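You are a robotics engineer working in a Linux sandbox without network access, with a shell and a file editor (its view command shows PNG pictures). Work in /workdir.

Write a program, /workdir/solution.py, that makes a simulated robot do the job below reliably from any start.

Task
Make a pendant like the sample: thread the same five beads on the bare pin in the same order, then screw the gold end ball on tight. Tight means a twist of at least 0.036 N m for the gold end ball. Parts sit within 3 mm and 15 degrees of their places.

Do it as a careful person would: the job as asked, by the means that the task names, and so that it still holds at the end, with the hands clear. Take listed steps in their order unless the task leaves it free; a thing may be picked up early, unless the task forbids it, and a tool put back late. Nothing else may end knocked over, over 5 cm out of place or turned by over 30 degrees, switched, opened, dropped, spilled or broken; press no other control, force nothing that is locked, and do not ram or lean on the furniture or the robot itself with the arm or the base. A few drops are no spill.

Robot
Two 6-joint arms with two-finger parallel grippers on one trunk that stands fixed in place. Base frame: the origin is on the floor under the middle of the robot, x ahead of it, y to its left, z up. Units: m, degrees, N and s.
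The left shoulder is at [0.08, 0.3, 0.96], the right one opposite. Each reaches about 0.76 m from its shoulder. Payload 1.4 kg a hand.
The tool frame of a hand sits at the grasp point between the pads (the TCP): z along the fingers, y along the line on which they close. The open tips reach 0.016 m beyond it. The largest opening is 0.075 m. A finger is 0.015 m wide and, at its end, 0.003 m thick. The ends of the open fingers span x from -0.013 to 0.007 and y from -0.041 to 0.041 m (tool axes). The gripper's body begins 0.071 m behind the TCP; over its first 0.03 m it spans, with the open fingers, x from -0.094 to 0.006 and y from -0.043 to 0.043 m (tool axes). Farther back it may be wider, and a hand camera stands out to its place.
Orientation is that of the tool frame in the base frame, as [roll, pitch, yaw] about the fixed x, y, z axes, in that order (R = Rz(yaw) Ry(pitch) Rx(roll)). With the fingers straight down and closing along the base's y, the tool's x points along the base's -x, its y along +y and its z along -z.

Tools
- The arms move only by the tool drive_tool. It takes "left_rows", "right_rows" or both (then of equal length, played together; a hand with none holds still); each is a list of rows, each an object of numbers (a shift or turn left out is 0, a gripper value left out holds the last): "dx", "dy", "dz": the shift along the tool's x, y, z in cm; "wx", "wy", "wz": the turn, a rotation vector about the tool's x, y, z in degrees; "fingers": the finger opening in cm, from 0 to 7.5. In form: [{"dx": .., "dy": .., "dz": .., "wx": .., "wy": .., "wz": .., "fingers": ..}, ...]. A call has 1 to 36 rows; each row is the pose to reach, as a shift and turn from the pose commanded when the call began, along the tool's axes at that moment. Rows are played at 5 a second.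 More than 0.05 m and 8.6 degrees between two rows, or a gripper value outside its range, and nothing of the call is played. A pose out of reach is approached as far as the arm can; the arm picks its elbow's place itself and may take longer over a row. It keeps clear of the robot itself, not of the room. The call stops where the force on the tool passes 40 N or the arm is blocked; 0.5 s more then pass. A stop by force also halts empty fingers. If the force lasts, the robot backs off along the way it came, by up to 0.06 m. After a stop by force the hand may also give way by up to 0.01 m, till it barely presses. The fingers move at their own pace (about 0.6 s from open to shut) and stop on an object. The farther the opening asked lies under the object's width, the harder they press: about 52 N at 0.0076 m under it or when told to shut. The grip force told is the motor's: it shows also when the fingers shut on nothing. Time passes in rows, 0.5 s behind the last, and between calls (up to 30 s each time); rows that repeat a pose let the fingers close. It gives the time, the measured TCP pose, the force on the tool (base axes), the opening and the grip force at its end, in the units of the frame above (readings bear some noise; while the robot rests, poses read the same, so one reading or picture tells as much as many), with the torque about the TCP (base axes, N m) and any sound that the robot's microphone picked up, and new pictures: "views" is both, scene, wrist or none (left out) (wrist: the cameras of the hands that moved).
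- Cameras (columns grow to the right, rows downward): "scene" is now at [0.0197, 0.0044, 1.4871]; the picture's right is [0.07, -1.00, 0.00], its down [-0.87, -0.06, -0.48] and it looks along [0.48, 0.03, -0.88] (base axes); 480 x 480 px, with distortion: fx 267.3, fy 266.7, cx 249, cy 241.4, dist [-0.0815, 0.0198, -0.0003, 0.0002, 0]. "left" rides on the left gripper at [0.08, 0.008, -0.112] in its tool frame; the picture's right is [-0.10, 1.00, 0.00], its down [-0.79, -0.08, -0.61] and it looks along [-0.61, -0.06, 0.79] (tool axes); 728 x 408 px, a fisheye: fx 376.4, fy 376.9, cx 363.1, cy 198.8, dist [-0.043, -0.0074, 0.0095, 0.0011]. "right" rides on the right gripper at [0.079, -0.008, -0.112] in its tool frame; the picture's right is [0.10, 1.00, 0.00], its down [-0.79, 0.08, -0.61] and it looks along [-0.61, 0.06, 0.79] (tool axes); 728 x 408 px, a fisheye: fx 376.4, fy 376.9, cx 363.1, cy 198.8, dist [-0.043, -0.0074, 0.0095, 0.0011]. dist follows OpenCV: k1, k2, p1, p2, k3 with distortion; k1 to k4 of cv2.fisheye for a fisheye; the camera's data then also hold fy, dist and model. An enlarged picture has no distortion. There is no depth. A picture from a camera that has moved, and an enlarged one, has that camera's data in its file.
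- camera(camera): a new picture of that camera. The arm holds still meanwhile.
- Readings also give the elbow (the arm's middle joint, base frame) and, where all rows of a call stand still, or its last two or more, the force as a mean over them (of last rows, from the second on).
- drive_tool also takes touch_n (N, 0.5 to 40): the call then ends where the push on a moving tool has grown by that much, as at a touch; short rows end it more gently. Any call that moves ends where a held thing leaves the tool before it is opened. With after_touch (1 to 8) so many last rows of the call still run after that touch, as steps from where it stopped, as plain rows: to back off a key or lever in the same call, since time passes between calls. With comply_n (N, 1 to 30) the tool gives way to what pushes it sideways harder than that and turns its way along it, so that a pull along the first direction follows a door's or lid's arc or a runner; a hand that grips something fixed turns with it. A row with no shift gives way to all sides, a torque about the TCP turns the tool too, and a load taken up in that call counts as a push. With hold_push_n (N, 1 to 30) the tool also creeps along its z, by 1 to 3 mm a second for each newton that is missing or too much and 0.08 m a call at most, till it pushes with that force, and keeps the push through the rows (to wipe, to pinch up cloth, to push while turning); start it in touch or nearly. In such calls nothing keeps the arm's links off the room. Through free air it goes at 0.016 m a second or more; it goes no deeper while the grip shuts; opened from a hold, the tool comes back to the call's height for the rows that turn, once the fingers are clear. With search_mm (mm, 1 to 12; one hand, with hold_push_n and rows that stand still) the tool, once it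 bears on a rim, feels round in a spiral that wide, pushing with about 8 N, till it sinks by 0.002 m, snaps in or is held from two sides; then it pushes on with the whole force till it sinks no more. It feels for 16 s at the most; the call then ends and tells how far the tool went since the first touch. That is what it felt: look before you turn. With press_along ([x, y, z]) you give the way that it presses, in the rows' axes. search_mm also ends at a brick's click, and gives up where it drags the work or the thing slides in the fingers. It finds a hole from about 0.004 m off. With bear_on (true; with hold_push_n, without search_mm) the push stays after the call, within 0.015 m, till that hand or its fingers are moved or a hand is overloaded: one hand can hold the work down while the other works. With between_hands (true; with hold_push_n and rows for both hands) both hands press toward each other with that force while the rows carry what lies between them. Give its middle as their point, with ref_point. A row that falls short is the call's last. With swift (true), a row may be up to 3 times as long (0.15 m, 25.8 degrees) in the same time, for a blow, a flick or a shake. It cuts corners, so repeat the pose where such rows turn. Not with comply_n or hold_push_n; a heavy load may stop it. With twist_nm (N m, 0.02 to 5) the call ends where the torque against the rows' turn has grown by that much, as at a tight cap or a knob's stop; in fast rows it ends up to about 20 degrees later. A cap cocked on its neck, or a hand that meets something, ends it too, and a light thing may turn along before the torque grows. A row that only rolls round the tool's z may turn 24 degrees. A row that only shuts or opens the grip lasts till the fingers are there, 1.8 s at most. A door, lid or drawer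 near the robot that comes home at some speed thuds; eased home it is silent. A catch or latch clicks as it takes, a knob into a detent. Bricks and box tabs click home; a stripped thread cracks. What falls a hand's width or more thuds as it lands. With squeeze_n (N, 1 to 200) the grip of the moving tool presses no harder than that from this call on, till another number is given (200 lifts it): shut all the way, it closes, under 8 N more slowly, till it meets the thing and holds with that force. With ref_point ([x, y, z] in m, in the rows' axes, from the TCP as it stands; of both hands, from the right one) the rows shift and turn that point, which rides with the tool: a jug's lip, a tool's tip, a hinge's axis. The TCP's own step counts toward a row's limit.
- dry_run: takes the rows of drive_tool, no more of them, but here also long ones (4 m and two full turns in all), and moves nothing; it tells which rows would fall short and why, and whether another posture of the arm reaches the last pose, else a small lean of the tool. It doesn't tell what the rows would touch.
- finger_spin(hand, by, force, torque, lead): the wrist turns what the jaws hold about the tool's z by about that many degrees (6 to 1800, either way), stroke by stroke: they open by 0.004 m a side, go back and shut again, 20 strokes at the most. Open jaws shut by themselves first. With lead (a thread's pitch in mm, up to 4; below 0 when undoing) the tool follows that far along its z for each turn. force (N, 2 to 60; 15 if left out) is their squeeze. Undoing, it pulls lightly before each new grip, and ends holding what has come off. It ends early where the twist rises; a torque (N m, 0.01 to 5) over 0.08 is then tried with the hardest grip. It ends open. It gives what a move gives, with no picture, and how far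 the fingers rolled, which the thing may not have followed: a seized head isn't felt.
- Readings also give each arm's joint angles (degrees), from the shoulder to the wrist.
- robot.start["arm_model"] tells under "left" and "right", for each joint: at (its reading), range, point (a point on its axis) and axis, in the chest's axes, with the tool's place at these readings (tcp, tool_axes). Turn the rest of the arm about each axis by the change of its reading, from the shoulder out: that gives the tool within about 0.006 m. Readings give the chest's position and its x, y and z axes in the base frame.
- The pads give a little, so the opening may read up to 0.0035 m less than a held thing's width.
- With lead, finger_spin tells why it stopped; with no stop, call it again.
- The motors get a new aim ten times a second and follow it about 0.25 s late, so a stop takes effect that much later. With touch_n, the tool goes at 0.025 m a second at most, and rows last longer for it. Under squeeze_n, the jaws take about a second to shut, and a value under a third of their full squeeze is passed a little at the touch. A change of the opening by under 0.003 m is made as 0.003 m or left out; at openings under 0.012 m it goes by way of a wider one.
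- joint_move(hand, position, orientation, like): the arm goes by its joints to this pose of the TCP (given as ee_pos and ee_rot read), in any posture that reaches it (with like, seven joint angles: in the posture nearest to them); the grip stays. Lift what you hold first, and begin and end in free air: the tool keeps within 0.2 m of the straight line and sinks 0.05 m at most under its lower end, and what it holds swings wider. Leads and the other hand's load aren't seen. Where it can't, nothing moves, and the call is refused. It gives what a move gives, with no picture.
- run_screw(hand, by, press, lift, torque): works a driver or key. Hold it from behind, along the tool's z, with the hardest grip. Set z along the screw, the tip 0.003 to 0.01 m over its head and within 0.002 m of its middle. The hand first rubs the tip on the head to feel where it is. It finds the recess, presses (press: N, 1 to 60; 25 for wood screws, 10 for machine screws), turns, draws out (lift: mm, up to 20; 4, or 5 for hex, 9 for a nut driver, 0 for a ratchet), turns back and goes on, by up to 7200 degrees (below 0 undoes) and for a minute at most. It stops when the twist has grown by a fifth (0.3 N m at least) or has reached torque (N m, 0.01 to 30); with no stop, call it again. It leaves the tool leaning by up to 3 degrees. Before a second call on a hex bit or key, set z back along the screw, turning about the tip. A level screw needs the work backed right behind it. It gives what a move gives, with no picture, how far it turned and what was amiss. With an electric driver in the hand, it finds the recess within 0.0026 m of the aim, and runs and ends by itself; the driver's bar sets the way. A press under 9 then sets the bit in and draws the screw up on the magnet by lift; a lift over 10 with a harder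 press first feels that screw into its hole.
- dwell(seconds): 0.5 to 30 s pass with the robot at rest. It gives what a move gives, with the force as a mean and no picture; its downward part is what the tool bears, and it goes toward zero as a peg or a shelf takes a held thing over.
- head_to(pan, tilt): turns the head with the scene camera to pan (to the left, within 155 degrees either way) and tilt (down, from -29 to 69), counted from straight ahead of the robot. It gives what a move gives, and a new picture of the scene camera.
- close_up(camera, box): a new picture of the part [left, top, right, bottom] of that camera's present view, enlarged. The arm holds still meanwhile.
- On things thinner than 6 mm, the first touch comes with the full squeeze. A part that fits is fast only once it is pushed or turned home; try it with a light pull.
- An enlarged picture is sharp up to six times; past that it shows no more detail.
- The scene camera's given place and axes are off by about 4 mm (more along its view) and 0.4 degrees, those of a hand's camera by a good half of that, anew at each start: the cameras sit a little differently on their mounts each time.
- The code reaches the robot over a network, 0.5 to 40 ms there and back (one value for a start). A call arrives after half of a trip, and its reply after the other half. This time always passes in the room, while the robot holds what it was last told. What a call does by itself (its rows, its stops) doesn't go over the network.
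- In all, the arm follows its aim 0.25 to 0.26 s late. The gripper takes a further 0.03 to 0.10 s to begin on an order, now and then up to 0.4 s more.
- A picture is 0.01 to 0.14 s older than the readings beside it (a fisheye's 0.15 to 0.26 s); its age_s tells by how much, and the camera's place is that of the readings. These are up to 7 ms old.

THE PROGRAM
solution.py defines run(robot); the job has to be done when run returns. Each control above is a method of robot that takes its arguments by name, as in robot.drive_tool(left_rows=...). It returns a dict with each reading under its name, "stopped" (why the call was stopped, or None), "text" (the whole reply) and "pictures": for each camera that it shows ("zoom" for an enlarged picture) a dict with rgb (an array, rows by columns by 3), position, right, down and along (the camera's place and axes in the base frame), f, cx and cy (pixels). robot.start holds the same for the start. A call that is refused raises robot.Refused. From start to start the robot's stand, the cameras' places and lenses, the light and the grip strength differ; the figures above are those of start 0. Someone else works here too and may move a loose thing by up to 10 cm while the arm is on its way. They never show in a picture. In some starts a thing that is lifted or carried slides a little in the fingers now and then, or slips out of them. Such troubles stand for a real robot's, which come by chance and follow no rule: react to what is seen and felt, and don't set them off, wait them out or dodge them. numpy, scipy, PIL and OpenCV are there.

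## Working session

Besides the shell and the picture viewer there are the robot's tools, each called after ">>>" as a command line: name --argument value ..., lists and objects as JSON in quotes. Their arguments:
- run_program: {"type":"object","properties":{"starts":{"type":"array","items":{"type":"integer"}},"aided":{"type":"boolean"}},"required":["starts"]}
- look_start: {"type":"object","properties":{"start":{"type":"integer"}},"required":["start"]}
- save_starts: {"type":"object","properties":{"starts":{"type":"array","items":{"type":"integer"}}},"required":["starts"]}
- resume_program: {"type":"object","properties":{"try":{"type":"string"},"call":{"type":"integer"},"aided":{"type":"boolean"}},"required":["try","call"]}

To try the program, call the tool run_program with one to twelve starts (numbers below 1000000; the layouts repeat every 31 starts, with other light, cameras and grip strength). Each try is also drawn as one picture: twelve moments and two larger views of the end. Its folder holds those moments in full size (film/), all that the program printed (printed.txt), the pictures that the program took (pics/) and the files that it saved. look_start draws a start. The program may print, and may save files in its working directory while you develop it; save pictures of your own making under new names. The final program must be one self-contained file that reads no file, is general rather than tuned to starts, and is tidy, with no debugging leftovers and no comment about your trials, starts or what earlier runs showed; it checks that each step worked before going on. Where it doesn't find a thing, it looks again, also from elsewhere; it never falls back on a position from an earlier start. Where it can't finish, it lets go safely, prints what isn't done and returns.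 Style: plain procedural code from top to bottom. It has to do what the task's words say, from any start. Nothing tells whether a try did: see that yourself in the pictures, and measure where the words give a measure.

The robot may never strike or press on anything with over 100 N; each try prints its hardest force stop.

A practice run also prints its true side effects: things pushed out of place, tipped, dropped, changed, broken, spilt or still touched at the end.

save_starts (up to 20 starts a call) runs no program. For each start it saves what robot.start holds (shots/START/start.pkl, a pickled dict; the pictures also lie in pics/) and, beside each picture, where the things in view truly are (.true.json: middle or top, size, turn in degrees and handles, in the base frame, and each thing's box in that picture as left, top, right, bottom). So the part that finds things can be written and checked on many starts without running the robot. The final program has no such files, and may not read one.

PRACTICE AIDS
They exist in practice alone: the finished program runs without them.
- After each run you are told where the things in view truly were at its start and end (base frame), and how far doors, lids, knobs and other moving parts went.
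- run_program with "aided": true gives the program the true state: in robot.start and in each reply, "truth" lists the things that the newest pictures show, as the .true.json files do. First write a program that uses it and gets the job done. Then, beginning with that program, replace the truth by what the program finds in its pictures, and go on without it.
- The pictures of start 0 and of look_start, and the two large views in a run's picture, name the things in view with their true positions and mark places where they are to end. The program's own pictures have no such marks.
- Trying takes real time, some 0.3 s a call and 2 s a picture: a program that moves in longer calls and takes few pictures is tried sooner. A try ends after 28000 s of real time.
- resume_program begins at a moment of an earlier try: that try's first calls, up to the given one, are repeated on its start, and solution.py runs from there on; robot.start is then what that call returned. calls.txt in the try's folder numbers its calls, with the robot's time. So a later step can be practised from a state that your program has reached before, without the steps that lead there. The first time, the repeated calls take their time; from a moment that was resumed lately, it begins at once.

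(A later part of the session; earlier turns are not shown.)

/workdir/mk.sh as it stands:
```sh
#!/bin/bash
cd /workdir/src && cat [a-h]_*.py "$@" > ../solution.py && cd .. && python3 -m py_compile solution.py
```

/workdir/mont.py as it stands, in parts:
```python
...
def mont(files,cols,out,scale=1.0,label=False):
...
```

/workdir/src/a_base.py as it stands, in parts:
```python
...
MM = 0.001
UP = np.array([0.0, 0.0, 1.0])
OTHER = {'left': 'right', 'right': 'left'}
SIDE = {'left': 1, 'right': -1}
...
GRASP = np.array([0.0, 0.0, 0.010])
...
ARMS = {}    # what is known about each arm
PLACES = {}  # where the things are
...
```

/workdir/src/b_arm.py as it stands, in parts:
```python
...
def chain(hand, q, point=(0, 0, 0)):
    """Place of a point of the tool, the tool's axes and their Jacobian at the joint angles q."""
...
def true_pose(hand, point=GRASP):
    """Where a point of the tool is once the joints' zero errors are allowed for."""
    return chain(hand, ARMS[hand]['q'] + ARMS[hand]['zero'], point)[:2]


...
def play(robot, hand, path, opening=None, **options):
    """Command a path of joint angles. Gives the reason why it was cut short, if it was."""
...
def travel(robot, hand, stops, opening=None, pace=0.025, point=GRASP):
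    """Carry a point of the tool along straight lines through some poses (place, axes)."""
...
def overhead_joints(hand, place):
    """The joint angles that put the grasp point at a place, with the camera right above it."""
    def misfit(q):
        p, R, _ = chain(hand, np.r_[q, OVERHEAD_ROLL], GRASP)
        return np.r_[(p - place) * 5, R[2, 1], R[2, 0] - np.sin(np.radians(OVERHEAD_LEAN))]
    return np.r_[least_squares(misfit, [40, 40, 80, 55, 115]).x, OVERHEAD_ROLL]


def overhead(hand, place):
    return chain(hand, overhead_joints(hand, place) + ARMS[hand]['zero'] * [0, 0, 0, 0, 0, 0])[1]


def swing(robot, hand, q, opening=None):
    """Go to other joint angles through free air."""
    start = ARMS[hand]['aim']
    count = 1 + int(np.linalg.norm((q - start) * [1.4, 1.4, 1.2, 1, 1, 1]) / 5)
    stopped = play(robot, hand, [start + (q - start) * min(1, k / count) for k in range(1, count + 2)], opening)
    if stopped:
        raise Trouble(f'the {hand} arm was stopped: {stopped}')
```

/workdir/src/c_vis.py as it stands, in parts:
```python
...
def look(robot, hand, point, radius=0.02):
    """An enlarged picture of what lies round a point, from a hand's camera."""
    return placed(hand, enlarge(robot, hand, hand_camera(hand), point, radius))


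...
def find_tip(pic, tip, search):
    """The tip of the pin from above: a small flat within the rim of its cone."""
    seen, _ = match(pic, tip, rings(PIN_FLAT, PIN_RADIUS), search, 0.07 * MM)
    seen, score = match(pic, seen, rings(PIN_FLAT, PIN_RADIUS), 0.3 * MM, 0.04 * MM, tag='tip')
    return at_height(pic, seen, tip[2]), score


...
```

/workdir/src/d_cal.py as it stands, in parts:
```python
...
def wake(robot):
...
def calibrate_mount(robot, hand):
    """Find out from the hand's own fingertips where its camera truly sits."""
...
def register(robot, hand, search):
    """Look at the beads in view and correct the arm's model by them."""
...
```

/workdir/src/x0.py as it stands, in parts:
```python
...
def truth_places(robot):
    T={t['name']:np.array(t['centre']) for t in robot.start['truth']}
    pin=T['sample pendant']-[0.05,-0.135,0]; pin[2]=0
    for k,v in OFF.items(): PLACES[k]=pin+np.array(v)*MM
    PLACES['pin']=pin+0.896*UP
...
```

```bash
cd /workdir; cat src/c_vis.py src/d_cal.py
```

```text
# ---------------------------------------------------------------- pictures

def project(pic, points):
    d = np.asarray(points, float) - pic['position']
    depth = np.maximum(d @ pic['along'], 1e-6)
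    a, b = d @ pic['right'] / depth, d @ pic['down'] / depth
    r, k, scale = np.hypot(a, b) + 1e-9, pic.get('dist'), 1
    if pic.get('model') == 'fisheye':
        t = np.arctan(r)
        scale = t * (1 + k[0] * t ** 2 + k[1] * t ** 4 + k[2] * t ** 6 + k[3] * t ** 8) / r
    elif k is not None:
        scale = 1 + k[0] * r ** 2 + k[1] * r ** 4
    return np.stack([pic['cx'] + pic['f'] * a * scale, pic['cy'] + pic.get('fy', pic['f']) * b * scale], -1)


def moved_camera(pic, old, new):
    """The same picture, with its camera carried from one pose (place, axes) to another."""
    turn = new[1] @ old[1].T
    axes = {key: turn @ pic[key] for key in ('right', 'down', 'along')}
    return {**pic, **axes, 'position': new[0] + turn @ (pic['position'] - old[0])}


def placed(hand, pic):
    return moved_camera(pic, read_pose(hand), true_pose(hand, ARMS[hand]['mount']))


def enlarge(robot, name, camera, point, radius):
    rows, columns = camera['rgb'].shape[:2]
    half = radius / np.linalg.norm(point - camera['position']) * camera['f']
    half = int(np.clip(half, max(rows, columns) / 12, rows / 2))
    u, v = np.clip(project(camera, point), half, [columns - half, rows - half]).astype(int).tolist()
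    reply = robot.close_up(camera=name, box=[u - half, v - half, u + half, v + half])
    NOW['seen truth'] = reply.get('truth', [])  #D
    return reply['pictures']['zoom']


def hand_camera(hand):
    return moved_camera(ARMS[hand]['camera'], ARMS[hand]['first pose'], true_pose(hand, ARMS[hand]['mount']))


def look(robot, hand, point, radius=0.02):
    """An enlarged picture of what lies round a point, from a hand's camera."""
    return placed(hand, enlarge(robot, hand, hand_camera(hand), point, radius))


def facing(pic, point, half, step, up=UP):
    """The picture redrawn as seen straight toward a point, at step metres a pixel there."""
    ray = unit(point - pic['position'])
    across = unit(np.cross(ray, up))
    down = np.cross(ray, across)
    n = int(round(half / step))
    grid = np.arange(-n, n + 1) * step
    uv = project(pic, point + grid[None, :, None] * across + grid[:, None, None] * down).astype(np.float32)
    rgb = pic['rgb'].astype(np.float32)
    shrink = step * pic['f'] / np.linalg.norm(point - pic['position'])
    if shrink > 1.3:
        rgb = cv2.GaussianBlur(rgb, (0, 0), 0.4 * shrink)
    image = cv2.remap(rgb, uv[..., 0], uv[..., 1], cv2.INTER_CUBIC, borderMode=cv2.BORDER_REPLICATE)
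    return np.clip(image, 0, 255), across, down, n


def edge_maps(image, sigma, bins=24):
    """How clear an edge runs through each pixel, for each of so many directions."""
    g = cv2.GaussianBlur(np.log(image + 30), (0, 0), sigma)
    grey = g.mean(2, keepdims=True)
    g = np.concatenate([grey, 1.5 * (g - grey)], 2)
    gx, gy = cv2.Sobel(g, cv2.CV_32F, 1, 0) * sigma / 8, cv2.Sobel(g, cv2.CV_32F, 0, 1) * sigma / 8
    xx, yy, xy = (gx * gx).sum(2), (gy * gy).sum(2), (gx * gy).sum(2)
    size = np.sqrt(xx + yy) + 1e-6
    strength = size / (0.006 + np.sqrt(cv2.GaussianBlur(xx + yy, (0, 0), 3 * sigma)) + 0.5 * size)
    cos2, sin2 = (xx - yy) / size ** 2, 2 * xy / size ** 2
    return [(strength * np.maximum(cos2 * np.cos(a) + sin2 * np.sin(a), 0) ** 3).astype(np.float32)
            for a in np.arange(bins) * 2 * np.pi / bins]


def tones(image):
    """Brightness, redness and blueness, all logarithmic."""
    g = np.log(image + 8.0)
    return np.stack([g.mean(-1), g[..., 0] - g[..., 1], g[..., 2] - g[..., 1]], -1)


def likeness(image, tone, radius):
    smooth = cv2.medianBlur(image.astype(np.uint8), 2 * int(radius) + 1)
    unlike = np.linalg.norm((tones(smooth) - tone) / [0.25, 0.09, 0.09], axis=-1)
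    return 1 / (1 + (unlike / 2.2) ** 4)


def match(pic, point, outline, search, step, scales=(1,), up=UP, tone=None, tag=None):
    """Find an outline (rows of x, y, normal angle, weight) near a point: its place and a score."""
    reach = np.abs(outline[:, :2]).max() * max(scales)
    image, across, down, n = facing(pic, point, search + reach + 4 * step, step, up)
    distance = np.linalg.norm(point - pic['position'])
    maps = edge_maps(image, max(1.0, 0.9 * distance / pic['f'] / step))
    which = np.round(outline[:, 2] / np.pi * len(maps)).astype(int) % len(maps)
    m = int(round(search / step))
    score = np.zeros((len(scales), 2 * m + 1, 2 * m + 1), np.float32)
    for k, scale in enumerate(scales):
        for (x, y), b, weight in zip(outline[:, :2] * scale / step + n, which, outline[:, 3] / np.maximum(outline[:, 3], 0).sum()):
            score[k] += weight * cv2.getRectSubPix(maps[b], score.shape[1:], (float(x), float(y)))
    if tone is not None:
        score *= likeness(image, tone, 3 * MM / step)[n - m:n + m + 1, n - m:n + m + 1]
    k, i, j = np.unravel_index(score.argmax(), score.shape)
    seen = point + (j - m) * step * across + (i - m) * step * down
    if tag:  #D
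        o = image.astype(np.uint8)[:, :, ::-1].copy()  #D
        for x in outline[:, :2] * scales[k] / step + n + [j - m, i - m]: cv2.circle(o, tuple(np.round(x).astype(int)), 1 if n > 120 else 0, (0, 255, 255), -1)  #D
        o = cv2.resize(o, (300, 300), interpolation=cv2.INTER_AREA); cv2.putText(o, f'{len(DBG) + 1} {tag} {score.max():.2f}', (2, 14), 0, 0.5, (0, 255, 0)); keep(tag, o)  #D
    return pic['position'] + unit(seen - pic['position']) * distance / scales[k], float(score.max())


def polyline(corners, spacing=0.2):
    rows = []
    for a, b in zip(np.array(corners[:-1], float), np.array(corners[1:], float)):
        count = max(2, int(np.linalg.norm(b - a) / spacing))
        normal = np.arctan2(a[0] - b[0], b[1] - a[1])
        rows += [[*(a + (b - a) * (i + 0.5) / count) * MM, normal, 1] for i in range(count)]
    return np.array(rows)


def bead_outline(name, pic, point, count=72):
    """The silhouette of an upright bead."""
    radius, half_axis, half_height = SHAPES[name]
    t = np.linspace(-1, 1, 41) * np.arcsin(half_height / half_axis)
    r, z = radius * np.cos(t), half_axis * np.sin(t)
    angle = (np.arange(count) + 0.5) * 2 * np.pi / count
    nx, ny = np.cos(angle), np.sin(angle)
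    s = unit(point - pic['position']) @ UP
    c, flat = np.sqrt(1 - s * s), np.hypot(nx, ny * s)
    i = np.argmax(flat[:, None] * r + (ny * c)[:, None] * z, 1)
    return np.c_[r[i] * nx / flat * MM, (r[i] * ny * s * s / flat + z[i] * c) * MM, angle, np.ones(count)]


def find_bead(pic, name, point, search, depth=0.1):
    """A bead's middle, its distance taken from its size."""
    point, _ = match(pic, point, bead_outline(name, pic, point), search, 0.25 * MM,
                     1 + np.linspace(-depth, depth, 9), tone=TONES[name])
    return match(pic, point, bead_outline(name, pic, point), 0.7 * MM, 0.06 * MM, 1 + np.linspace(-0.03, 0.03, 21), tag=name)


def strip(xs, top, bottom, normal, weight):
    """Outline rows that fill some upright lines (mm) and share a weight."""
    rows = np.array([[x * MM, y * MM, normal, 1] for x in xs for y in np.arange(top, bottom, 0.25)])
    return rows * [1, 1, 1, weight / len(rows)]


def find_pin(pic, tip, bare, search):
    """The ray to the tip of the pin: a blunt cone on a ribbed thread, on a smooth shaft."""
    r, length = PIN_RADIUS, np.clip(bare / MM - 2, 7, 22)
    cone = polyline([(-r + 0.1, 1.3), (-0.6, 0), (0.6, 0), (r - 0.1, 1.3)])
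    head = np.r_[cone * [1, 1, 1, 1 / len(cone)],
                 strip((-r + 0.1, r - 0.1), 1.4, PIN_THREAD, 0, 0.7),
                 strip((-0.8, 0, 0.8), 1.5, PIN_THREAD, np.pi / 2, 1.5),
                 strip((-0.5, 0, 0.5), 1.5, PIN_THREAD, 0, -0.3),
                 strip((-r, -0.5, 0.5, r), -4, -1, 0, -0.8)]
    foreshorten = [1, np.sqrt(1 - (unit(tip - pic['position']) @ UP) ** 2), 1, 1]
    shaft = strip((-r, r), PIN_THREAD, length, 0, min(1, (length - PIN_THREAD) / 6))
    tip, _ = match(pic, tip, np.r_[head, shaft * [1, 1, 1, 0.7]] * foreshorten, search, 0.1 * MM)
    return match(pic, tip, np.r_[head, shaft * [1, 1, 1, 2]] * foreshorten, 0.4 * MM, 0.06 * MM, tag='pin')


def rings(*radii):
    """Outline rows of circles (mm) about one middle."""
    angle = (np.arange(48) + 0.5) * 2 * np.pi / 48
    return np.vstack([np.c_[r * MM * np.cos(angle), r * MM * np.sin(angle), angle, np.ones(48)] for r in radii])


def at_height(pic, point, height):
    """The point of the same ray that lies at a height."""
    ray = point - pic['position']
    return pic['position'] + ray * (height - pic['position'][2]) / ray[2]


def find_tip(pic, tip, search):
    """The tip of the pin from above: a small flat within the rim of its cone."""
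    seen, _ = match(pic, tip, rings(PIN_FLAT, PIN_RADIUS), search, 0.07 * MM)
    seen, score = match(pic, seen, rings(PIN_FLAT, PIN_RADIUS), 0.3 * MM, 0.04 * MM, tag='tip')
    return at_height(pic, seen, tip[2]), score


def holder_edges(pic, middle, fingertips, ahead):
    """The edges of the pin's holder drawn on a level grid, without what the hand or the beads hide."""
    grid = np.arange(-300, 301) * 0.12 * MM
    points = middle + grid[None, :, None] * [1, 0, 0] + grid[:, None, None] * [0, 1, 0]
    uv = project(pic, points).astype(np.float32)
    image = cv2.remap(pic['rgb'].astype(np.float32), uv[..., 0], uv[..., 1], cv2.INTER_LINEAR)
    free = ((uv > 12) & (uv < np.array(pic['rgb'].shape[1::-1]) - 12)).all(-1)
    free &= (points - at_height(pic, fingertips, middle[2])) @ ahead > 5 * MM
    free &= np.linalg.norm(points - middle, axis=-1) > 15 * MM
    return np.dstack(edge_maps(image, 1.5, 4)) * free[..., None]


def shift_between(first, second):
    """How far the second of two level edge drawings has moved from the first, and how alike they are."""
    reach = 50
    score = cv2.matchTemplate(cv2.copyMakeBorder(second, *[reach] * 4, cv2.BORDER_CONSTANT), first, cv2.TM_CCORR)
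    i, j = np.unravel_index(score.argmax(), score.shape)
    if True:  #D
        o = np.dstack([np.roll(first.max(2), (i - reach, j - reach), (0, 1)), second.max(2), second.max(2)])  #D
        keep('holder', cv2.resize(np.clip(o * 255, 0, 255).astype(np.uint8), (300, 300), interpolation=cv2.INTER_AREA))  #D
    return np.array([j - reach, i - reach, 0]) * 0.12 * MM, float(score.max() / np.median(score))


def crossing(sightings):
    """The point nearest to several rays, each given by the camera's place and a point on it."""
    across = [np.eye(3) - np.outer(unit(b - a), unit(b - a)) for a, b in sightings]
    return np.linalg.solve(sum(across), sum(m @ b for m, (_, b) in zip(across, sightings)))


# ---------------------------------------------------------------- calibration

def wake(robot):
    NOW.update(robot.start)
    for hand in OTHER:
        ARMS[hand] = {'model': robot.start['arm_model'][hand], 'chest': np.array(NOW['chest position']),
                      'zero': np.zeros(6), 'mount': np.zeros(3), 'sightings': [],
                      'camera': robot.start['pictures'][hand], 'first pose': read_pose(hand)}
    note(robot.start)
    for arm in ARMS.values():
        arm['aim'] = arm['q']


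def calibrate_mount(robot, hand):
    """Find out from the hand's own fingertips where its camera truly sits."""
    corner, tool = true_pose(hand, PAD_CORNER)
    pic = look(robot, hand, corner, 0.028)
    gap = NOW[hand + '_opening'] + 0.5 * MM
    found = []
    for way, corners in FINGER_OUTLINES.items():
        outline = polyline(np.array(corners) * [SIDE[hand], 1])
        outline[:, 3] = 1 / (1 - outline[:, 1] / (2 * MM))
        point = corner + tool[:, 1] * way * SIDE[hand] * gap / 2
        point, _ = match(pic, point, outline, 11 * MM, 0.15 * MM, up=-tool[:, 2])
        point, score = match(pic, point, outline, 0.5 * MM, 0.04 * MM, up=-tool[:, 2], tag='tip')
        found.append(point)
    span = found[1] - found[0]
    scale = gap / np.linalg.norm(span)
    seen = pic['position'] + (np.mean(found, 0) - pic['position']) * scale
    log('mount', hand, tool.T @ (corner - seen) / MM, scale, tool.T @ span / MM)  #D
    if abs(scale - 1) > 0.14 or abs(unit(span) @ tool[:, 1]) < 0.998:
        return False
    ARMS[hand]['mount'] = ARMS[hand]['mount'] + tool.T @ (corner - seen)
    return True


def record(hand, name, pic, point):
    """Keep a sighting of a thing, in the tool's axes."""
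    origin, tool = true_pose(hand, np.zeros(3))
    ARMS[hand]['sightings'].append((name, ARMS[hand]['q'], tool.T @ (pic['position'] - origin), tool.T @ (point - origin)))


def fit_zeros(hand):
    arm = ARMS[hand]
    def misfit(zero):
        rows = []
        poses = {}
        for name, q, eye, seen in arm['sightings']:
            if id(q) not in poses:
                poses[id(q)] = chain(hand, q + zero)[:2]
            origin, tool = poses[id(q)]
            miss = (origin + tool @ seen - PLACES[name]) / MM
            ray = unit(tool @ (seen - eye))
            rows.append(miss - ray * (miss @ ray) * (1 - 0.2 * (name != 'pin')))
        return np.r_[np.ravel(rows), zero / 4]
    fit = least_squares(misfit, arm['zero'], loss='soft_l1', diff_step=None)
    arm['zero'] = fit.x
    log('zeros', hand, fit.x, np.linalg.norm(fit.fun[:-6].reshape(-1, 3), axis=1).round(1))  #D


def in_view(hand, point):
    camera = hand_camera(hand)
    u, v = project(camera, point)
    return 70 < u < 660 and 25 < v < 175 or 300 < u < 430 and 25 < v < 260


def register(robot, hand, search):
    """Look at the beads in view and correct the arm's model by them."""
    raw = {name: enlarge(robot, hand, hand_camera(hand), PLACES[name], search + 0.012)
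           for name in SHAPES if in_view(hand, PLACES[name])}
    count = len(ARMS[hand]['sightings'])
    for reach in (search, 6 * MM):
        del ARMS[hand]['sightings'][count:]
        for name, picture in raw.items():
            pic = placed(hand, picture)
            point, score = find_bead(pic, name, PLACES[name], reach)
            if score > 0.35:
                record(hand, name, pic, point)
        fit_zeros(hand)
```

```bash
cd /workdir; cat src/f_pick.py src/g_thread.py src/x0.py src/x9.py; cat off.py
```

```text
# ---------------------------------------------------------------- picking

def half_height(name):
    return SHAPES[name][2] * MM


def in_hand(hand, pic, name, held):
    """Where the part sits in the hand (tool axes), where its lower mouth is, and the score."""
    place, tool = true_pose(hand, held)
    seen, score = match(pic, place, bead_outline(name, pic, place), 4 * MM, 0.1 * MM, (0.98, 1, 1.02), tag=name)
    seen = at_height(pic, seen, place[2])
    axis = half_height(name) * UP
    if name != 'gold':
        top, clear = match(pic, seen + axis, rings(*MOUTH_RADII), 3 * MM, 0.08 * MM, tag='mouth')
        axis = at_height(pic, top, seen[2] + axis[2]) - seen
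        log('     mouth', round(clear, 2), 'tilt', np.degrees(axis[:2] / axis[2]))  #D
    return held + tool.T @ (seen - place), seen - axis, score


def pick(robot, hand, name):
    bead = PLACES[name]
    tool = overhead(hand, bead)
    travel(robot, hand, [(np.r_[bead[:2], PLACES['pin'][2] + 0.025], tool), (bead + 0.035 * UP, tool)], opening=0.028)
    search = 15 * MM
    for rise in (0.018, 0.007, 0, 0, 0, 0, 0, 0):
        pic = look(robot, hand, bead)
        seen, score = find_bead(pic, name, bead, search, 0.05)
        bead, search = at_height(pic, seen, PLACES[name][2]), 5 * MM
        miss = bead - true_pose(hand)[0]
        log('pick', name, 'miss', miss / MM, round(miss @ tool[:, 1] / MM, 2), 'score', round(score, 2), 'vs map', (seen - PLACES[name]) / MM)  #D
        if abs(miss @ tool[:, 1]) < 0.5 * MM and np.linalg.norm(miss[:2]) < 1.2 * MM and abs(miss[2]) < 2 * MM:
            break
        creep_to(robot, hand, bead + rise * UP, 0.4 * MM if rise == 0 else 1.5 * MM, (2 if rise == 0 else 4) * MM, stride=0.02, tries=3)
    place, tool = true_pose(hand)
    held = GRASP + tool.T @ (bead - place)
    set_fingers(robot, hand, 0, squeeze_n=10)
    log('  gripped', in_hand(hand, look(robot, hand, bead), name, held)[0] / MM)  #D
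    place, tool = aimed_pose(hand)
    travel(robot, hand, [(place + 0.025 * UP, tool)], pace=0.004)
    held, mouth, score = in_hand(hand, look(robot, hand, true_pose(hand, held)[0]), name, held)
    log('  lifted', held / MM, round(score, 2), NOW[hand + '_opening'])  #D
    return held


# ---------------------------------------------------------------- threading

def thread(robot, hand, name, held, depth):
    """Lower the held part over the pin, till its lower mouth is that deep below the tip."""
    tip = PLACES['pin']
    tool = overhead(hand, tip + 0.01 * UP)
    ahead = unit(tool[:, 2] * [1, 1, 0])
    place, axes = aimed_pose(hand, held)
    beside = tip - 0.018 * ahead + (half_height(name) + 0.012) * UP
    travel(robot, hand, [(np.r_[place[:2], tip[2] + 0.03], axes), (beside + 0.012 * UP, tool), (beside, tool)], point=held)
    pic = look(robot, hand, tip, 0.03)
    tip, score = find_tip(pic, tip, 10 * MM)
    log('tip', name, (tip - PLACES['pin']) / MM, round(score, 2))  #D
    holder = tip - HOLDER_TO_TIP * UP
    first = holder_edges(pic, holder, true_pose(hand, PAD_CORNER)[0], ahead)
    for k in range(20):
        held, mouth, score = in_hand(hand, pic, name, held)
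        drift, alike = shift_between(first, holder_edges(pic, holder, true_pose(hand, PAD_CORNER)[0], ahead))
        miss = tip + drift - mouth
        off, gap = np.linalg.norm(miss[:2]), -miss[2]
        log('  miss', miss / MM, 'drift', drift[:2] / MM, round(alike, 1), 'held', held / MM, round(score, 2), 'truth', truth_of(name), NOW[hand + '_wrist_force'])  #D
        if gap < 2 * MM - depth:
            return True
        if gap < -1 * MM:
            miss[2] += -depth
        elif off < 0.7 * MM and gap < 5.5 * MM:
            miss[2] += -3 * MM
        else:
            miss[2] = -np.clip(gap - 4 * MM, -2 * MM, 4 * MM)
        creep_to(robot, hand, true_pose(hand, held)[0] + miss, 0.4 * MM, 1.5 * MM, held, 0.02 if k == 0 else 4 * MM, 3)
        pic = look(robot, hand, tip, 0.03)
        if name == 'gold' and gap < -3 * MM: return True  #D
    return False
OFF={'black':(-45,65,823.5),'blue':(-45,110,824.5),'silver':(-50,-110,823.5),'gold':(-50,-155,826),'green':(30,110,824.5),'pink':(30,155,824.5),'red':(-50,-65,823.5),'white':(-45,155,825.5)}
def truth_places(robot):
    T={t['name']:np.array(t['centre']) for t in robot.start['truth']}
    pin=T['sample pendant']-[0.05,-0.135,0]; pin[2]=0
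    for k,v in OFF.items(): PLACES[k]=pin+np.array(v)*MM
    PLACES['pin']=pin+0.896*UP
def truth(name):
    return [(t['name'],t['centre'],t.get('tilt'),t.get('yaw')) for t in NOW.get('truth',[]) if name in t['name']]
def pin_yaw(hand):
    return (heading('left',PLACES['pin'])+heading('right',PLACES['pin']))/2-25*SIDE[hand]
def watch_place(hand):
    a=np.radians(pin_yaw(hand))
    return PLACES['pin']-0.16*np.array([np.cos(a),np.sin(a),0])+0.035*UP

def truth_of(name):
    for t in NOW.get('seen truth',[]):
        if name in t['name']: return ((np.array(t['centre'])-PLACES['pin'])/MM).round().tolist(),t.get('tilt')
def store(name,**k):
    pickle.dump((ARMS,PLACES,k),open(name+'.pkl','wb')); log('STORED',name)
def park(robot,hand):
    place,tool=aimed_pose(hand)
    P=np.array([0.33,0.36*SIDE[hand],0.97])
    travel(robot,hand,[(np.r_[place[:2],max(place[2],0.925)],tool)])
    swing(robot,hand,overhead_joints(hand,P)-ARMS[hand]['zero'])
def run(robot):
    wake(robot); truth_places(robot)
    for hand in OTHER:
        p,R=true_pose(hand)
        travel(robot,hand,[(p+0.09*UP,R)],opening=0.034)
        calibrate_mount(robot,hand)
        swing(robot,hand,overhead_joints(hand,np.array([0.33,0.36*SIDE[hand],0.97])))
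    current=None
    for name in ('green','silver','white','pink','black','gold'):
        hand=max(OTHER,key=lambda h:min(overhead_joints(h,P)[2] for P in (PLACES[name],PLACES['pin']+0.02*UP)))
        log('HAND',name,hand,overhead_joints(hand,PLACES[name]),overhead_joints(hand,PLACES['pin']+0.02*UP))
        if hand!=current:
            if current: park(robot,current)
            P=np.r_[PLACES[name][:2]*0.7+PLACES['pin'][:2]*0.3-[0.03,0],0.94]
            swing(robot,hand,overhead_joints(hand,P)-ARMS[hand]['zero'],0.075)
            if not ARMS[hand]['sightings']:
                register(robot,hand,0.03)
                P=PLACES['pin']+[-0.03,0,0.03]
                travel(robot,hand,[(P,overhead(hand,P))])
                register(robot,hand,0.012)
            current=hand
        held=pick(robot,hand,name)
        thread(robot,hand,name,held,5*MM if name=='gold' else half_height(name)+5*MM)
        set_fingers(robot,hand,0.028)
        place,tool=aimed_pose(hand)
        travel(robot,hand,[(np.r_[place[:2],0.925],tool)],pace=0.008)
        look(robot,hand,PLACES['pin'])
        log('RESULT',name,truth_of(name))
        store(name)
import os,sys,glob,json,shutil
sys.path.insert(0,'/workdir')
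from vis0 import load,pixel_ray
from mont import mont
shutil.rmtree('/tmp/off',ignore_errors=True); os.makedirs('/tmp/off'); os.chdir('/tmp/off')
exec(''.join(open('/workdir/src/'+f).read() for f in sorted(os.listdir('/workdir/src')) if f[1]=='_' and f[0]<'x'))
def show(cols,scale,pat='*'): mont([cv2.imread(f) for f in sorted(glob.glob(f'/tmp/off/d*{pat}.jpg'))],cols,'/tmp/m.png',scale)
```

```bash
cd /workdir/runs/025_start5; ls | head -30; ls pics | head -20; ls pics | wc -l; grep -n close_up calls.txt | head -70 | cut -c1-120; cat ../../mont.py
```

```text
calls.txt
d001_tip.jpg
d002_tip.jpg
d003_tip.jpg
d004_tip.jpg
d005_green.jpg
d006_pink.jpg
d007_blue.jpg
d008_black.jpg
d009_white.jpg
d010_green.jpg
d011_pink.jpg
d012_blue.jpg
d013_black.jpg
d014_white.jpg
d015_green.jpg
d016_pink.jpg
d017_blue.jpg
d018_black.jpg
d019_white.jpg
d020_green.jpg
d021_pink.jpg
d022_blue.jpg
d023_black.jpg
d024_white.jpg
d025_green.jpg
d026_green.jpg
d027_green.jpg
d028_green.jpg
d029_green.jpg
000_left.json
000_left.png
000_right.json
000_right.png
000_scene.json
000_scene.png
002_zoom.json
002_zoom.png
006_zoom.json
006_zoom.png
010_zoom.json
010_zoom.png
011_zoom.json
011_zoom.png
012_zoom.json
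012_zoom.png
013_zoom.json
013_zoom.png
014_zoom.json
014_zoom.png
176
2:2 1.6 s close_up
5:5 10.2 s close_up
8:8 21.8 s close_up
9:9 21.8 s close_up
10:10 21.9 s close_up
11:11 21.9 s close_up
12:12 22.0 s close_up
14:14 25.3 s close_up
15:15 25.3 s close_up
16:16 25.4 s close_up
17:17 25.5 s close_up
18:18 25.5 s close_up
20:20 29.3 s close_up
24:24 34.4 s close_up
26:26 36.3 s close_up
30:30 40.0 s close_up
34:34 43.0 s close_up
38:38 46.1 s close_up
42:42 49.1 s close_up
46:46 52.1 s close_up
48:48 54.2 s close_up
50:50 56.5 s close_up
52:52 59.5 s close_up
56:56 64.6 s close_up
60:60 68.4 s close_up
64:64 72.1 s close_up
68:68 75.7 s close_up
70:70 76.9 s close_up
74:74 80.2 s close_up
77:77 82.5 s close_up
79:79 83.9 s close_up
83:83 87.9 s close_up
87:87 91.8 s close_up
90:90 95.5 s close_up
94:94 105.7 s close_up
95:95 105.8 s close_up
96:96 105.9 s close_up
97:97 105.9 s close_up
99:99 109.3 s close_up
100:100 109.3 s close_up
101:101 109.4 s close_up
102:102 109.5 s close_up
103:103 109.5 s close_up
105:105 113.4 s close_up
108:108 117.1 s close_up
110:110 119.3 s close_up
114:114 123.1 s close_up
116:116 124.3 s close_up
118:118 126.7 s close_up
120:120 129.0 s close_up
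122:122 132.1 s close_up
126:126 137.5 s close_up
130:130 141.2 s close_up
134:134 145.3 s close_up
138:138 148.9 s close_up
142:142 152.2 s close_up
146:146 156.2 s close_up
150:150 159.8 s close_up
154:154 163.6 s close_up
158:158 168.1 s close_up
162:162 172.2 s close_up
166:166 175.8 s close_up
170:170 179.1 s close_up
174:174 182.4 s close_up
178:178 185.7 s close_up
182:182 188.9 s close_up
186:186 192.8 s close_up
190:190 196.5 s close_up
194:194 199.7 s close_up
198:198 203.0 s close_up
import sys,cv2,numpy as np
def mont(files,cols,out,scale=1.0,label=False):
    ims=[cv2.imread(f) if isinstance(f,str) else f for f in files]
    ims=[cv2.resize(i,None,fx=scale,fy=scale,interpolation=cv2.INTER_AREA) if scale!=1 else i for i in ims]
    h=max(i.shape[0] for i in ims); w=max(i.shape[1] for i in ims)
    rows=(len(ims)+cols-1)//cols
    M=np.zeros((rows*h,cols*w,3),np.uint8)
    for k,i in enumerate(ims):
        M[k//cols*h:k//cols*h+i.shape[0],k%cols*w:k%cols*w+i.shape[1]]=i
        if isinstance(files[k],str): cv2.putText(M,files[k].split('/')[-1][:-4],(k%cols*w+3,k//cols*h+12),0,0.4,(0,255,255),1)
    cv2.imwrite(out,M)
if __name__=='__main__':
    mont(sys.argv[3:],int(sys.argv[1]),'/tmp/m.png',float(sys.argv[2]))
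```

```bash
cd /workdir/runs/025_start5; grep -v creep dbg.txt | cut -c1-200 | head -120
```

```text
   1.6 mount left [-2.31  0.06 -2.9 ] 1.0090896837366352 [ 0.21 33.69  0.09]
  10.2 mount right [ 0.81 -1.19 -1.67] 1.0126490362630407 [  0.05 -34.27   0.29]
  17.1 HAND green left [  44.66   37.52   97.5    35.48  113.23 -113.  ] [  56.01   40.29   70.61   59.59  113.23 -113.  ]
  21.7 zeros left [ 0.4   0.46 -0.65 -0.32  0.41  1.23] [0.5 0.5 0.5 0.6 4.1]
  21.7 zeros left [ 0.37  0.37 -0.53 -0.42  0.37  1.17] [0.5 0.5 0.7 0.4 3.4]
  25.2 zeros left [ 0.4   0.32 -0.33 -0.61  0.47  1.19] [0.4 0.3 0.7 0.6 3.5 0.7 0.8 0.6 1.2 0.5]
  25.2 zeros left [ 0.36  0.34 -0.39 -0.56  0.41  1.18] [0.4 0.3 0.7 0.6 3.5 0.8 0.9 0.7 1.5 0.4]
  29.2 pick green miss [  3.68  -0.51 -40.12] 1.98 score 0.76 vs map [2.07 0.02 0.82]
  34.3 pick green miss [ -0.49   0.91 -17.56] -1.03 score 0.72 vs map [2.47 0.36 0.33]
  36.3 pick green miss [ 0.05 -0.65 -9.15] 0.62 score 0.64 vs map [ 2.36 -0.09  0.67]
  40.0 pick green miss [ 0.55 -0.91 -0.  ] 1.06 score 0.64 vs map [ 2.42 -0.    0.61]
  43.0 pick green miss [ 0.81 -0.91  0.71] 1.16 score 0.67 vs map [ 2.45 -0.2   0.61]
  46.0 pick green miss [-0.63  0.7  -0.7 ] -0.9 score 0.6 vs map [ 2.74 -0.14 -1.78]
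  49.0 pick green miss [-0.7   0.49 -0.3 ] -0.73 score 0.58 vs map [ 2.59 -0.45 -1.68]
  52.1 pick green miss [-0.33 -0.    1.3 ] -0.14 score 0.61 vs map [ 2.32 -0.03 -1.22]
  54.2    fingers left 0 0.0148 10.6  []
  54.2      mouth 0.42 tilt [10.07  0.27]
  54.2   gripped [ 0.22 -1.11  8.66]
  56.5      mouth 0.4 tilt [3.45 0.4 ]
  56.5   lifted [ 0.23 -1.07  8.69] 0.54 0.0148
  59.4 tip green [1.49 0.39 0.  ] 0.67
  59.4      mouth 0.37 tilt [1.98 2.27]
  59.4   miss [ 18.34   5.14 -17.91] drift [0. 0.] 4.5 held [-0.01 -0.96  8.58] 0.51 truth ([-19.0, -5.0, 21.0], 0) [0.5, -0.1, 0.3]
  64.5      mouth 0.36 tilt [0.56 3.29]
  64.5   miss [  4.88   1.7  -14.23] drift [2.76 1.56] 3.3 held [-0.09 -1.    8.54] 0.49 truth ([-5.0, -1.0, 18.0], 0) [-1.1, 2.8, -0.1]
  68.4      mouth 0.36 tilt [1.38 2.25]
  68.4   miss [ 1.36 -0.34 -9.82] drift [3.24 1.32] 3.2 held [ 0.12 -0.77  8.64] 0.51 truth ([-1.0, 1.0, 13.0], 1) [-1.3, 2.5, -0.1]
  72.1      mouth 0.37 tilt [0.44 2.46]
  72.1   miss [-1.42  0.53 -6.15] drift [3.12 1.44] 3.5 held [-0.02 -0.94  8.58] 0.51 truth ([2.0, -0.0, 10.0], 0) [-0.9, 1.4, 1.2]
  75.6      mouth 0.37 tilt [0.53 2.44]
  75.6   miss [-0.12 -1.44 -1.43] drift [2.88 1.2 ] 3.3 held [ 0.07 -0.9   8.61] 0.5 truth ([1.0, 2.0, 5.0], 1) [-2.8, 2.2, -0.6]
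  76.9      mouth 0.38 tilt [1.99 1.29]
  76.9   miss [-0.51 -0.93 -3.64] drift [2.28 0.72] 3.3 held [ 0.02 -1.03  8.59] 0.49 truth ([1.0, 1.0, 7.0], 1) [-1.4, 2.4, -1.0]
  80.1      mouth 0.38 tilt [3.1  2.81]
  80.1   miss [-0.87  0.31 -4.93] drift [2.16 0.24] 3.3 held [ 0.2  -0.73  8.68] 0.51 truth ([2.0, -0.0, 8.0], 1) [-0.7, 0.1, 0.4]
  82.4      mouth 0.37 tilt [2.14 2.12]
  82.4   miss [-0.66 -0.3  -3.43] drift [1.8  0.12] 3.3 held [ 0.18 -0.95  8.67] 0.49 truth ([2.0, 1.0, 7.0], 1) [0.9, -0.7, 0.5]
  83.8      mouth 0.37 tilt [2.15 2.11]
  83.8   miss [-0.5  -0.44 -3.23] drift [ 1.56 -0.24] 3.2 held [ 0.27 -0.91  8.71] 0.48 truth ([2.0, 1.0, 7.0], 1) [0.7, -0.1, 1.3]
  87.9      mouth 0.39 tilt [-2.49  0.41]
  87.9   miss [-0.54  0.33  2.56] drift [ 1.44 -0.72] 3.2 held [ 0.03 -0.8   8.6 ] 0.54 truth ([1.0, -0.0, 1.0], 0) [0.0, -0.2, 0.8]
  91.8      mouth 0.45 tilt [1.16 1.46]
  91.8   miss [ 1.51 -1.29 13.69] drift [ 1.56 -0.6 ] 3.2 held [ 0.1  -0.98  8.63] 0.52 truth ([0.0, 2.0, -10.0], 1) [0.6, 0.3, 0.7]
  93.5    fingers left 0.028 0.0277 0.0  []
  95.5 RESULT green ([-1.0, -0.0, -55.0], 0)
  95.5 STORED green
  95.5 HAND silver right [  42.01   16.21  131.81   22.47  113.23 -113.  ] [  48.37   25.39   94.14   50.97  113.23 -113.  ]
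 105.7 zeros right [-0.7  -1.56  1.66 -1.69 -0.13 -1.98] [4.2 1.6 1. ]
 105.7 zeros right [-0.71 -1.55  1.71 -1.78 -0.14 -1.98] [4.1 2.3 0.9]
 109.2 zeros right [-0.93 -0.02  0.13 -0.51 -0.44 -2.12] [7.  1.8 1.  9.2 2.4 1.  1.  1. ]
 109.2 zeros right [-0.97 -0.1   0.22 -0.59 -0.48 -2.13] [6.9 1.8 1.1 8.2 2.5 1.5 0.6 0.9]
 113.3 pick silver miss [ -2.52  -2.51 -35.02] 3.38 score 0.3 vs map [-1.16 -1.81 -6.12]
 117.1 pick silver miss [ -0.02  -0.38 -19.84] 0.34 score 0.27 vs map [-1.22 -1.18 -5.41]
 119.2 pick silver miss [ 0.16 -0.34 -8.87] 0.23 score 0.27 vs map [-1.16 -1.55 -4.35]
 123.1 pick silver miss [ 0.1  -0.64  0.3 ] 0.53 score 0.31 vs map [-1.19 -1.85 -4.51]
 124.2 pick silver miss [-0.13  0.15  0.11] -0.08 score 0.29 vs map [-1.15 -1.97 -4.51]
 126.6    fingers right 0 0.0137 12.2  []
 126.6      mouth 0.35 tilt [ 2.83 -3.3 ]
 126.6   gripped [-0.93  1.    9.44]
 128.9      mouth 0.32 tilt [-1.13  3.02]
 128.9   lifted [-1.11  0.94  9.4 ] 0.34 0.0137
 132.1 tip silver [ 0.18 -0.76  0.  ] 0.62
 132.1      mouth 0.33 tilt [-1.01  3.06]
 132.1   miss [ 15.95  -6.61 -16.55] drift [0. 0.] 4.0 held [-1.14  0.84  9.38] 0.36 truth ([-16.0, 7.0, 22.0], 1) [0.7, -0.5, 1.0]
 137.4      mouth 0.29 tilt [-0.18  3.05]
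 137.4   miss [  3.83  -2.32 -11.12] drift [ 2.28 -2.4 ] 2.9 held [-1.06  0.8   9.42] 0.34 truth ([-3.0, 2.0, 16.0], 1) [-1.4, -1.7, -0.3]
 141.1      mouth 0.29 tilt [-21.79  17.98]
 141.1   miss [-5.3   0.5  -8.67] drift [ 2.88 -2.88] 2.9 held [ 1.98  1.03 10.86] 0.36 truth ([2.0, 2.0, 14.0], 1) [0.8, 0.8, 0.8]
 145.2      mouth 0.31 tilt [-2.91 -2.29]
 145.2   miss [ 1.61  1.35 -1.12] drift [ 0.96 -0.36] 2.6 held [-0.75  0.48  9.58] 0.33 truth ([-1.0, -2.0, 6.0], 1) [1.2, 0.9, 0.9]
 148.9      mouth 0.33 tilt [-0.23  3.05]
 148.9   miss [ 1.62  0.07 -4.72] drift [ 1.2  -0.48] 2.7 held [-0.93  0.79  9.49] 0.34 truth ([0.0, -0.0, 10.0], 1) [-1.8, -3.1, -1.5]
 152.2      mouth 0.29 tilt [-36.2   20.59]
 152.2   miss [-6.62  1.13 -4.84] drift [ 2.04 -1.8 ] 2.8 held [ 2.7   0.66 11.21] 0.36 truth ([1.0, 2.0, 10.0], 1) [-1.4, 0.4, 0.5]
 156.1      mouth 0.3 tilt [-0.25  3.05]
 156.1   miss [ 4.58 -0.89 -1.17] drift [ 0.72 -0.12] 2.8 held [-0.98  0.71  9.49] 0.33 truth ([-3.0, 1.0, 6.0], 1) [1.8, 2.1, 0.8]
 159.8      mouth 0.3 tilt [-0.28  3.04]
 159.8   miss [ 3.6  -1.62 -4.17] drift [ 2.52 -2.16] 2.9 held [-0.61  0.4   9.66] 0.36 truth ([-2.0, 2.0, 9.0], 1) [-1.4, -0.5, -1.0]
 163.6      mouth 0.28 tilt [-20.48  -2.78]
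 163.6   miss [-5.21 -2.81 -6.64] drift [ 2.52 -2.4 ] 2.9 held [ 1.32 -0.49 10.58] 0.37 truth ([2.0, 2.0, 12.0], 1) [0.9, 0.7, 1.2]
 168.0      mouth 0.32 tilt [-0.62  4.03]
 168.0   miss [ 3.62  3.46 -1.9 ] drift [ 1.44 -1.32] 2.7 held [-1.22  0.96  9.43] 0.34 truth ([-2.0, -3.0, 7.0], 0) [-0.3, 0.1, -1.2]
 172.1      mouth 0.3 tilt [-1.3  4. ]
 172.1   miss [-0.62 -1.19 -9.16] drift [ 1.56 -1.08] 2.8 held [-0.97  0.83  9.55] 0.36 truth ([2.0, 2.0, 14.0], 1) [-0.5, -1.1, 0.6]
 175.8      mouth 0.31 tilt [ 0.2  -4.07]
 175.8   miss [ 0.11 -1.32 -3.88] drift [ 1.68 -1.56] 2.8 held [-1.14  0.91  9.47] 0.35 truth ([1.0, 1.0, 9.0], 1) [0.7, 0.4, 0.8]
 179.1      mouth 0.32 tilt [12.2  2.8]
 179.1   miss [ 1.65  0.04 -2.87] drift [ 2.04 -2.04] 2.9 held [-1.05  0.87  9.51] 0.36 truth ([1.0, -0.0, 8.0], 1) [-0.8, -0.1, 0.0]
 182.4      mouth 0.31 tilt [13.19  3.  ]
 182.4   miss [ 1.12  0.18 -4.56] drift [ 2.64 -2.64] 2.9 held [-0.57  1.08  9.73] 0.36 truth ([1.0, -0.0, 10.0], 1) [-1.7, -1.7, -0.5]
 185.6      mouth 0.33 tilt [-1.31  3.99]
 185.6   miss [-1.17  0.44 -4.97] drift [ 2.52 -2.52] 3.0 held [-1.18  0.63  9.45] 0.35 truth ([2.0, -0.0, 10.0], 1) [-1.9, -2.2, -0.3]
 188.9      mouth 0.33 tilt [-32.96  -0.77]
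 188.9   miss [-6.34 -0.38 -5.07] drift [ 2.16 -1.8 ] 2.9 held [ 0.95 -0.52 10.46] 0.37 truth ([3.0, -0.0, 10.0], 1) [-0.8, -0.4, -0.6]
 192.8      mouth 0.33 tilt [-0.28  3.04]
 192.8   miss [ 2.89  1.37 -0.62] drift [ 0.96 -0.48] 2.7 held [-1.02  0.81  9.54] 0.36 truth ([-2.0, -1.0, 5.0], 1) [1.6, 0.8, -0.1]
 196.4      mouth 0.32 tilt [-0.28  4.06]
 196.4   miss [ 1.06 -0.56 -5.24] drift [ 1.68 -1.2 ] 2.8 held [-1.06  0.72  9.52] 0.36 truth ([0.0, 1.0, 10.0], 1) [-1.5, -2.6, -0.5]
 199.6      mouth 0.32 tilt [-1.21  2.99]
 199.6   miss [ 0.74 -0.92 -5.24] drift [ 2.04 -1.8 ] 2.8 held [-1.1   0.86  9.5 ] 0.35 truth ([0.0, 1.0, 10.0], 1) [-1.5, -1.7, 0.3]
 203.0      mouth 0.3 tilt [-1.16  3.01]
 203.0   miss [ 0.39 -1.35 -2.77] drift [ 2.52 -2.4 ] 2.9 held [-0.97  0.68  9.56] 0.35 truth ([1.0, 1.0, 8.0], 1) [0.3, 0.1, 0.8]
 207.7    fingers right 0.028 0.0277 0.0  []
 209.0 RESULT silver ([0.0, -0.0, -45.0], 0)
 209.0 STORED silver
 209.0 HAND white right [  63.63   48.59   77.33   44.57  113.23 -113.  ] [  48.37   25.39   94.14   50.97  113.23 -113.  ]
 211.9 pick white miss [ -0.91  -2.22 -41.4 ] 2.3 score 0.84 vs map [1.11 0.82 6.72]
 216.3 pick white miss [ -0.21   0.24 -18.13] -0.22 score 0.82 vs map [ 1.88 -0.11  6.34]
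 218.3 pick white miss [ 0.14 -0.08 -9.94] 0.07 score 0.78 vs map [1.79 0.2  6.56]
 221.9 pick white miss [ 0.79 -0.18  1.26] 0.11 score 0.8 vs map [1.72 0.18 6.08]
 224.1    fingers right 0 0.0155 12.1  []
 224.1      mouth 0.36 tilt [-0.64 -2.47]
 224.1   gripped [1.26 0.32 9.2 ]
 226.4      mouth 0.38 tilt [-1.04  6.62]
 226.4   lifted [1.34 0.63 9.25] 0.59 0.0155
 229.5 tip white [ 1.47 -1.88  0.  ] 0.58
 229.5      mouth 0.37 tilt [-2.17  5.4 ]
 229.5   miss [ 18.68  -8.91 -11.97] drift [0. 0.] 4.0 held [1.82 1.26 9.47] 0.56 truth ([-19.0, 10.0, 22.0], 1) [1.5, 1.4, 0.5]
 235.0      mouth 0.32 tilt [-1.94  4.76]
 235.0   miss [ 2.08 -1.9  -8.41] drift [ 1.32 -1.44] 2.7 held [1.53 0.87 9.34] 0.54 truth ([-1.0, 2.0, 18.0], 1) [-1.2, -0.7, 1.3]
```

```bash
cd /workdir/runs/025_start5; python3 - <<'E'
import json,glob,cv2,sys
sys.path.insert(0,'/workdir')
from mont import mont
fs=sorted(glob.glob('pics/*_zoom.json'))
print(len(fs))
cl=[l.split() for l in open('calls.txt') if 'close_up' in l]
print(len(cl))
print(open(fs[20]).read()[:600])
sel=[]
for f,c in zip(fs,cl):
    if c[0] in ('52','56','60','68','77','79','83','87'): sel.append(f.replace('.json','.png'))
print(sel, cv2.imread(sel[0]).shape)
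mont(sel,4,'/tmp/m.png',0.5)
E
```

```text
85
85
{"position": [0.4791, 0.0636, 0.9662], "right": [0.3159, -0.9476, -0.0488], "down": [-0.9194, -0.3183, 0.231], "along": [-0.2344, -0.0281, -0.9717], "f": 2204.9, "cx": 389.0, "cy": 582.6, "age_s": 0.207}
['pics/060_zoom.png', 'pics/065_zoom.png', 'pics/070_zoom.png', 'pics/079_zoom.png', 'pics/089_zoom.png', 'pics/091_zoom.png', 'pics/096_zoom.png', 'pics/101_zoom.png'] (728, 728, 3)
```

View /tmp/m.png

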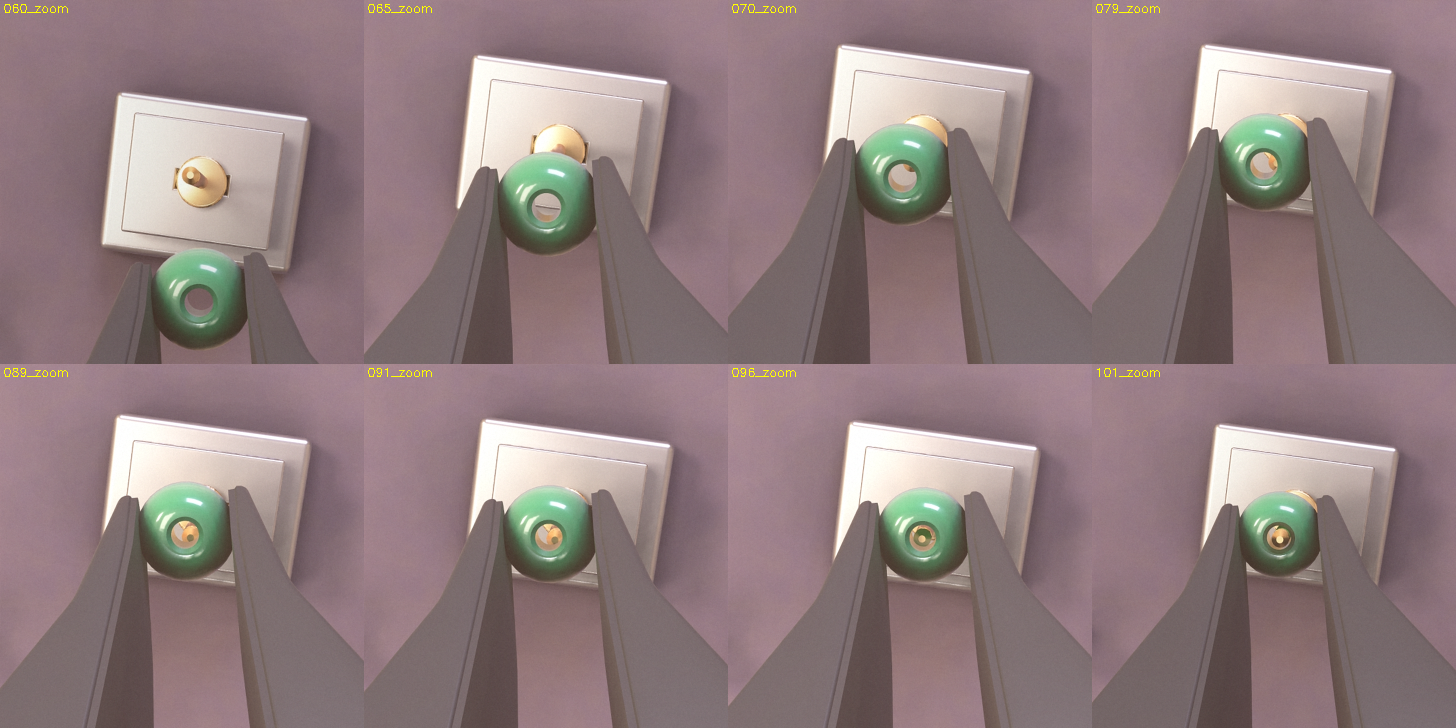

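```bash
cd /workdir; cat > src/x10.py <<'E'
def run(robot):
    wake(robot); truth_places(robot)
    hand='left' if PLACES['pin'][1]>-0.06 else 'right'
    for h in OTHER:
        p,R=true_pose(h)
        travel(robot,h,[(p+0.09*UP,R)],opening=0.034)
        if h==hand: calibrate_mount(robot,h)
        swing(robot,h,overhead_joints(h,np.array([0.33,0.36*SIDE[h],0.97])))
    P=PLACES['pin']+[-0.03,0,0.04]
    swing(robot,hand,overhead_joints(hand,P),0.05)
    register(robot,hand,0.03)
    tip=PLACES['pin']; P=tip+0.03*UP
    travel(robot,hand,[(P,overhead(hand,P))])
    pic=look(robot,hand,tip,0.03); tip,score=find_tip(pic,tip,10*MM)
    arm=ARMS[hand]; rec=[]
    for j,step,ns in ((4,0.15,(6,10,8)),(3,0.2,(6,10,8)),(0,0.1,(7,12,8)),(1,0.3,(7,12,8)),(2,0.2,(6,10,8))):
        for sgn,n in zip((1,-1,1),ns):
            for k in range(n):
                q=arm['aim'].copy(); q[j]+=sgn*step
                play(robot,hand,[q])
                pic=look(robot,hand,tip,0.03)
                seen,score=find_tip(pic,tip,10*MM)
                rec.append((j,sgn,arm['aim'].copy(),arm['q'].copy(),seen-tip,true_pose(hand)[0]-tip,score,chain(hand,arm['q'],GRASP)[2]))
    pickle.dump((rec,ARMS,PLACES,tip),open('rec.pkl','wb'))
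E
./mk.sh x0.py x10.py
```

```text
(no output)
```

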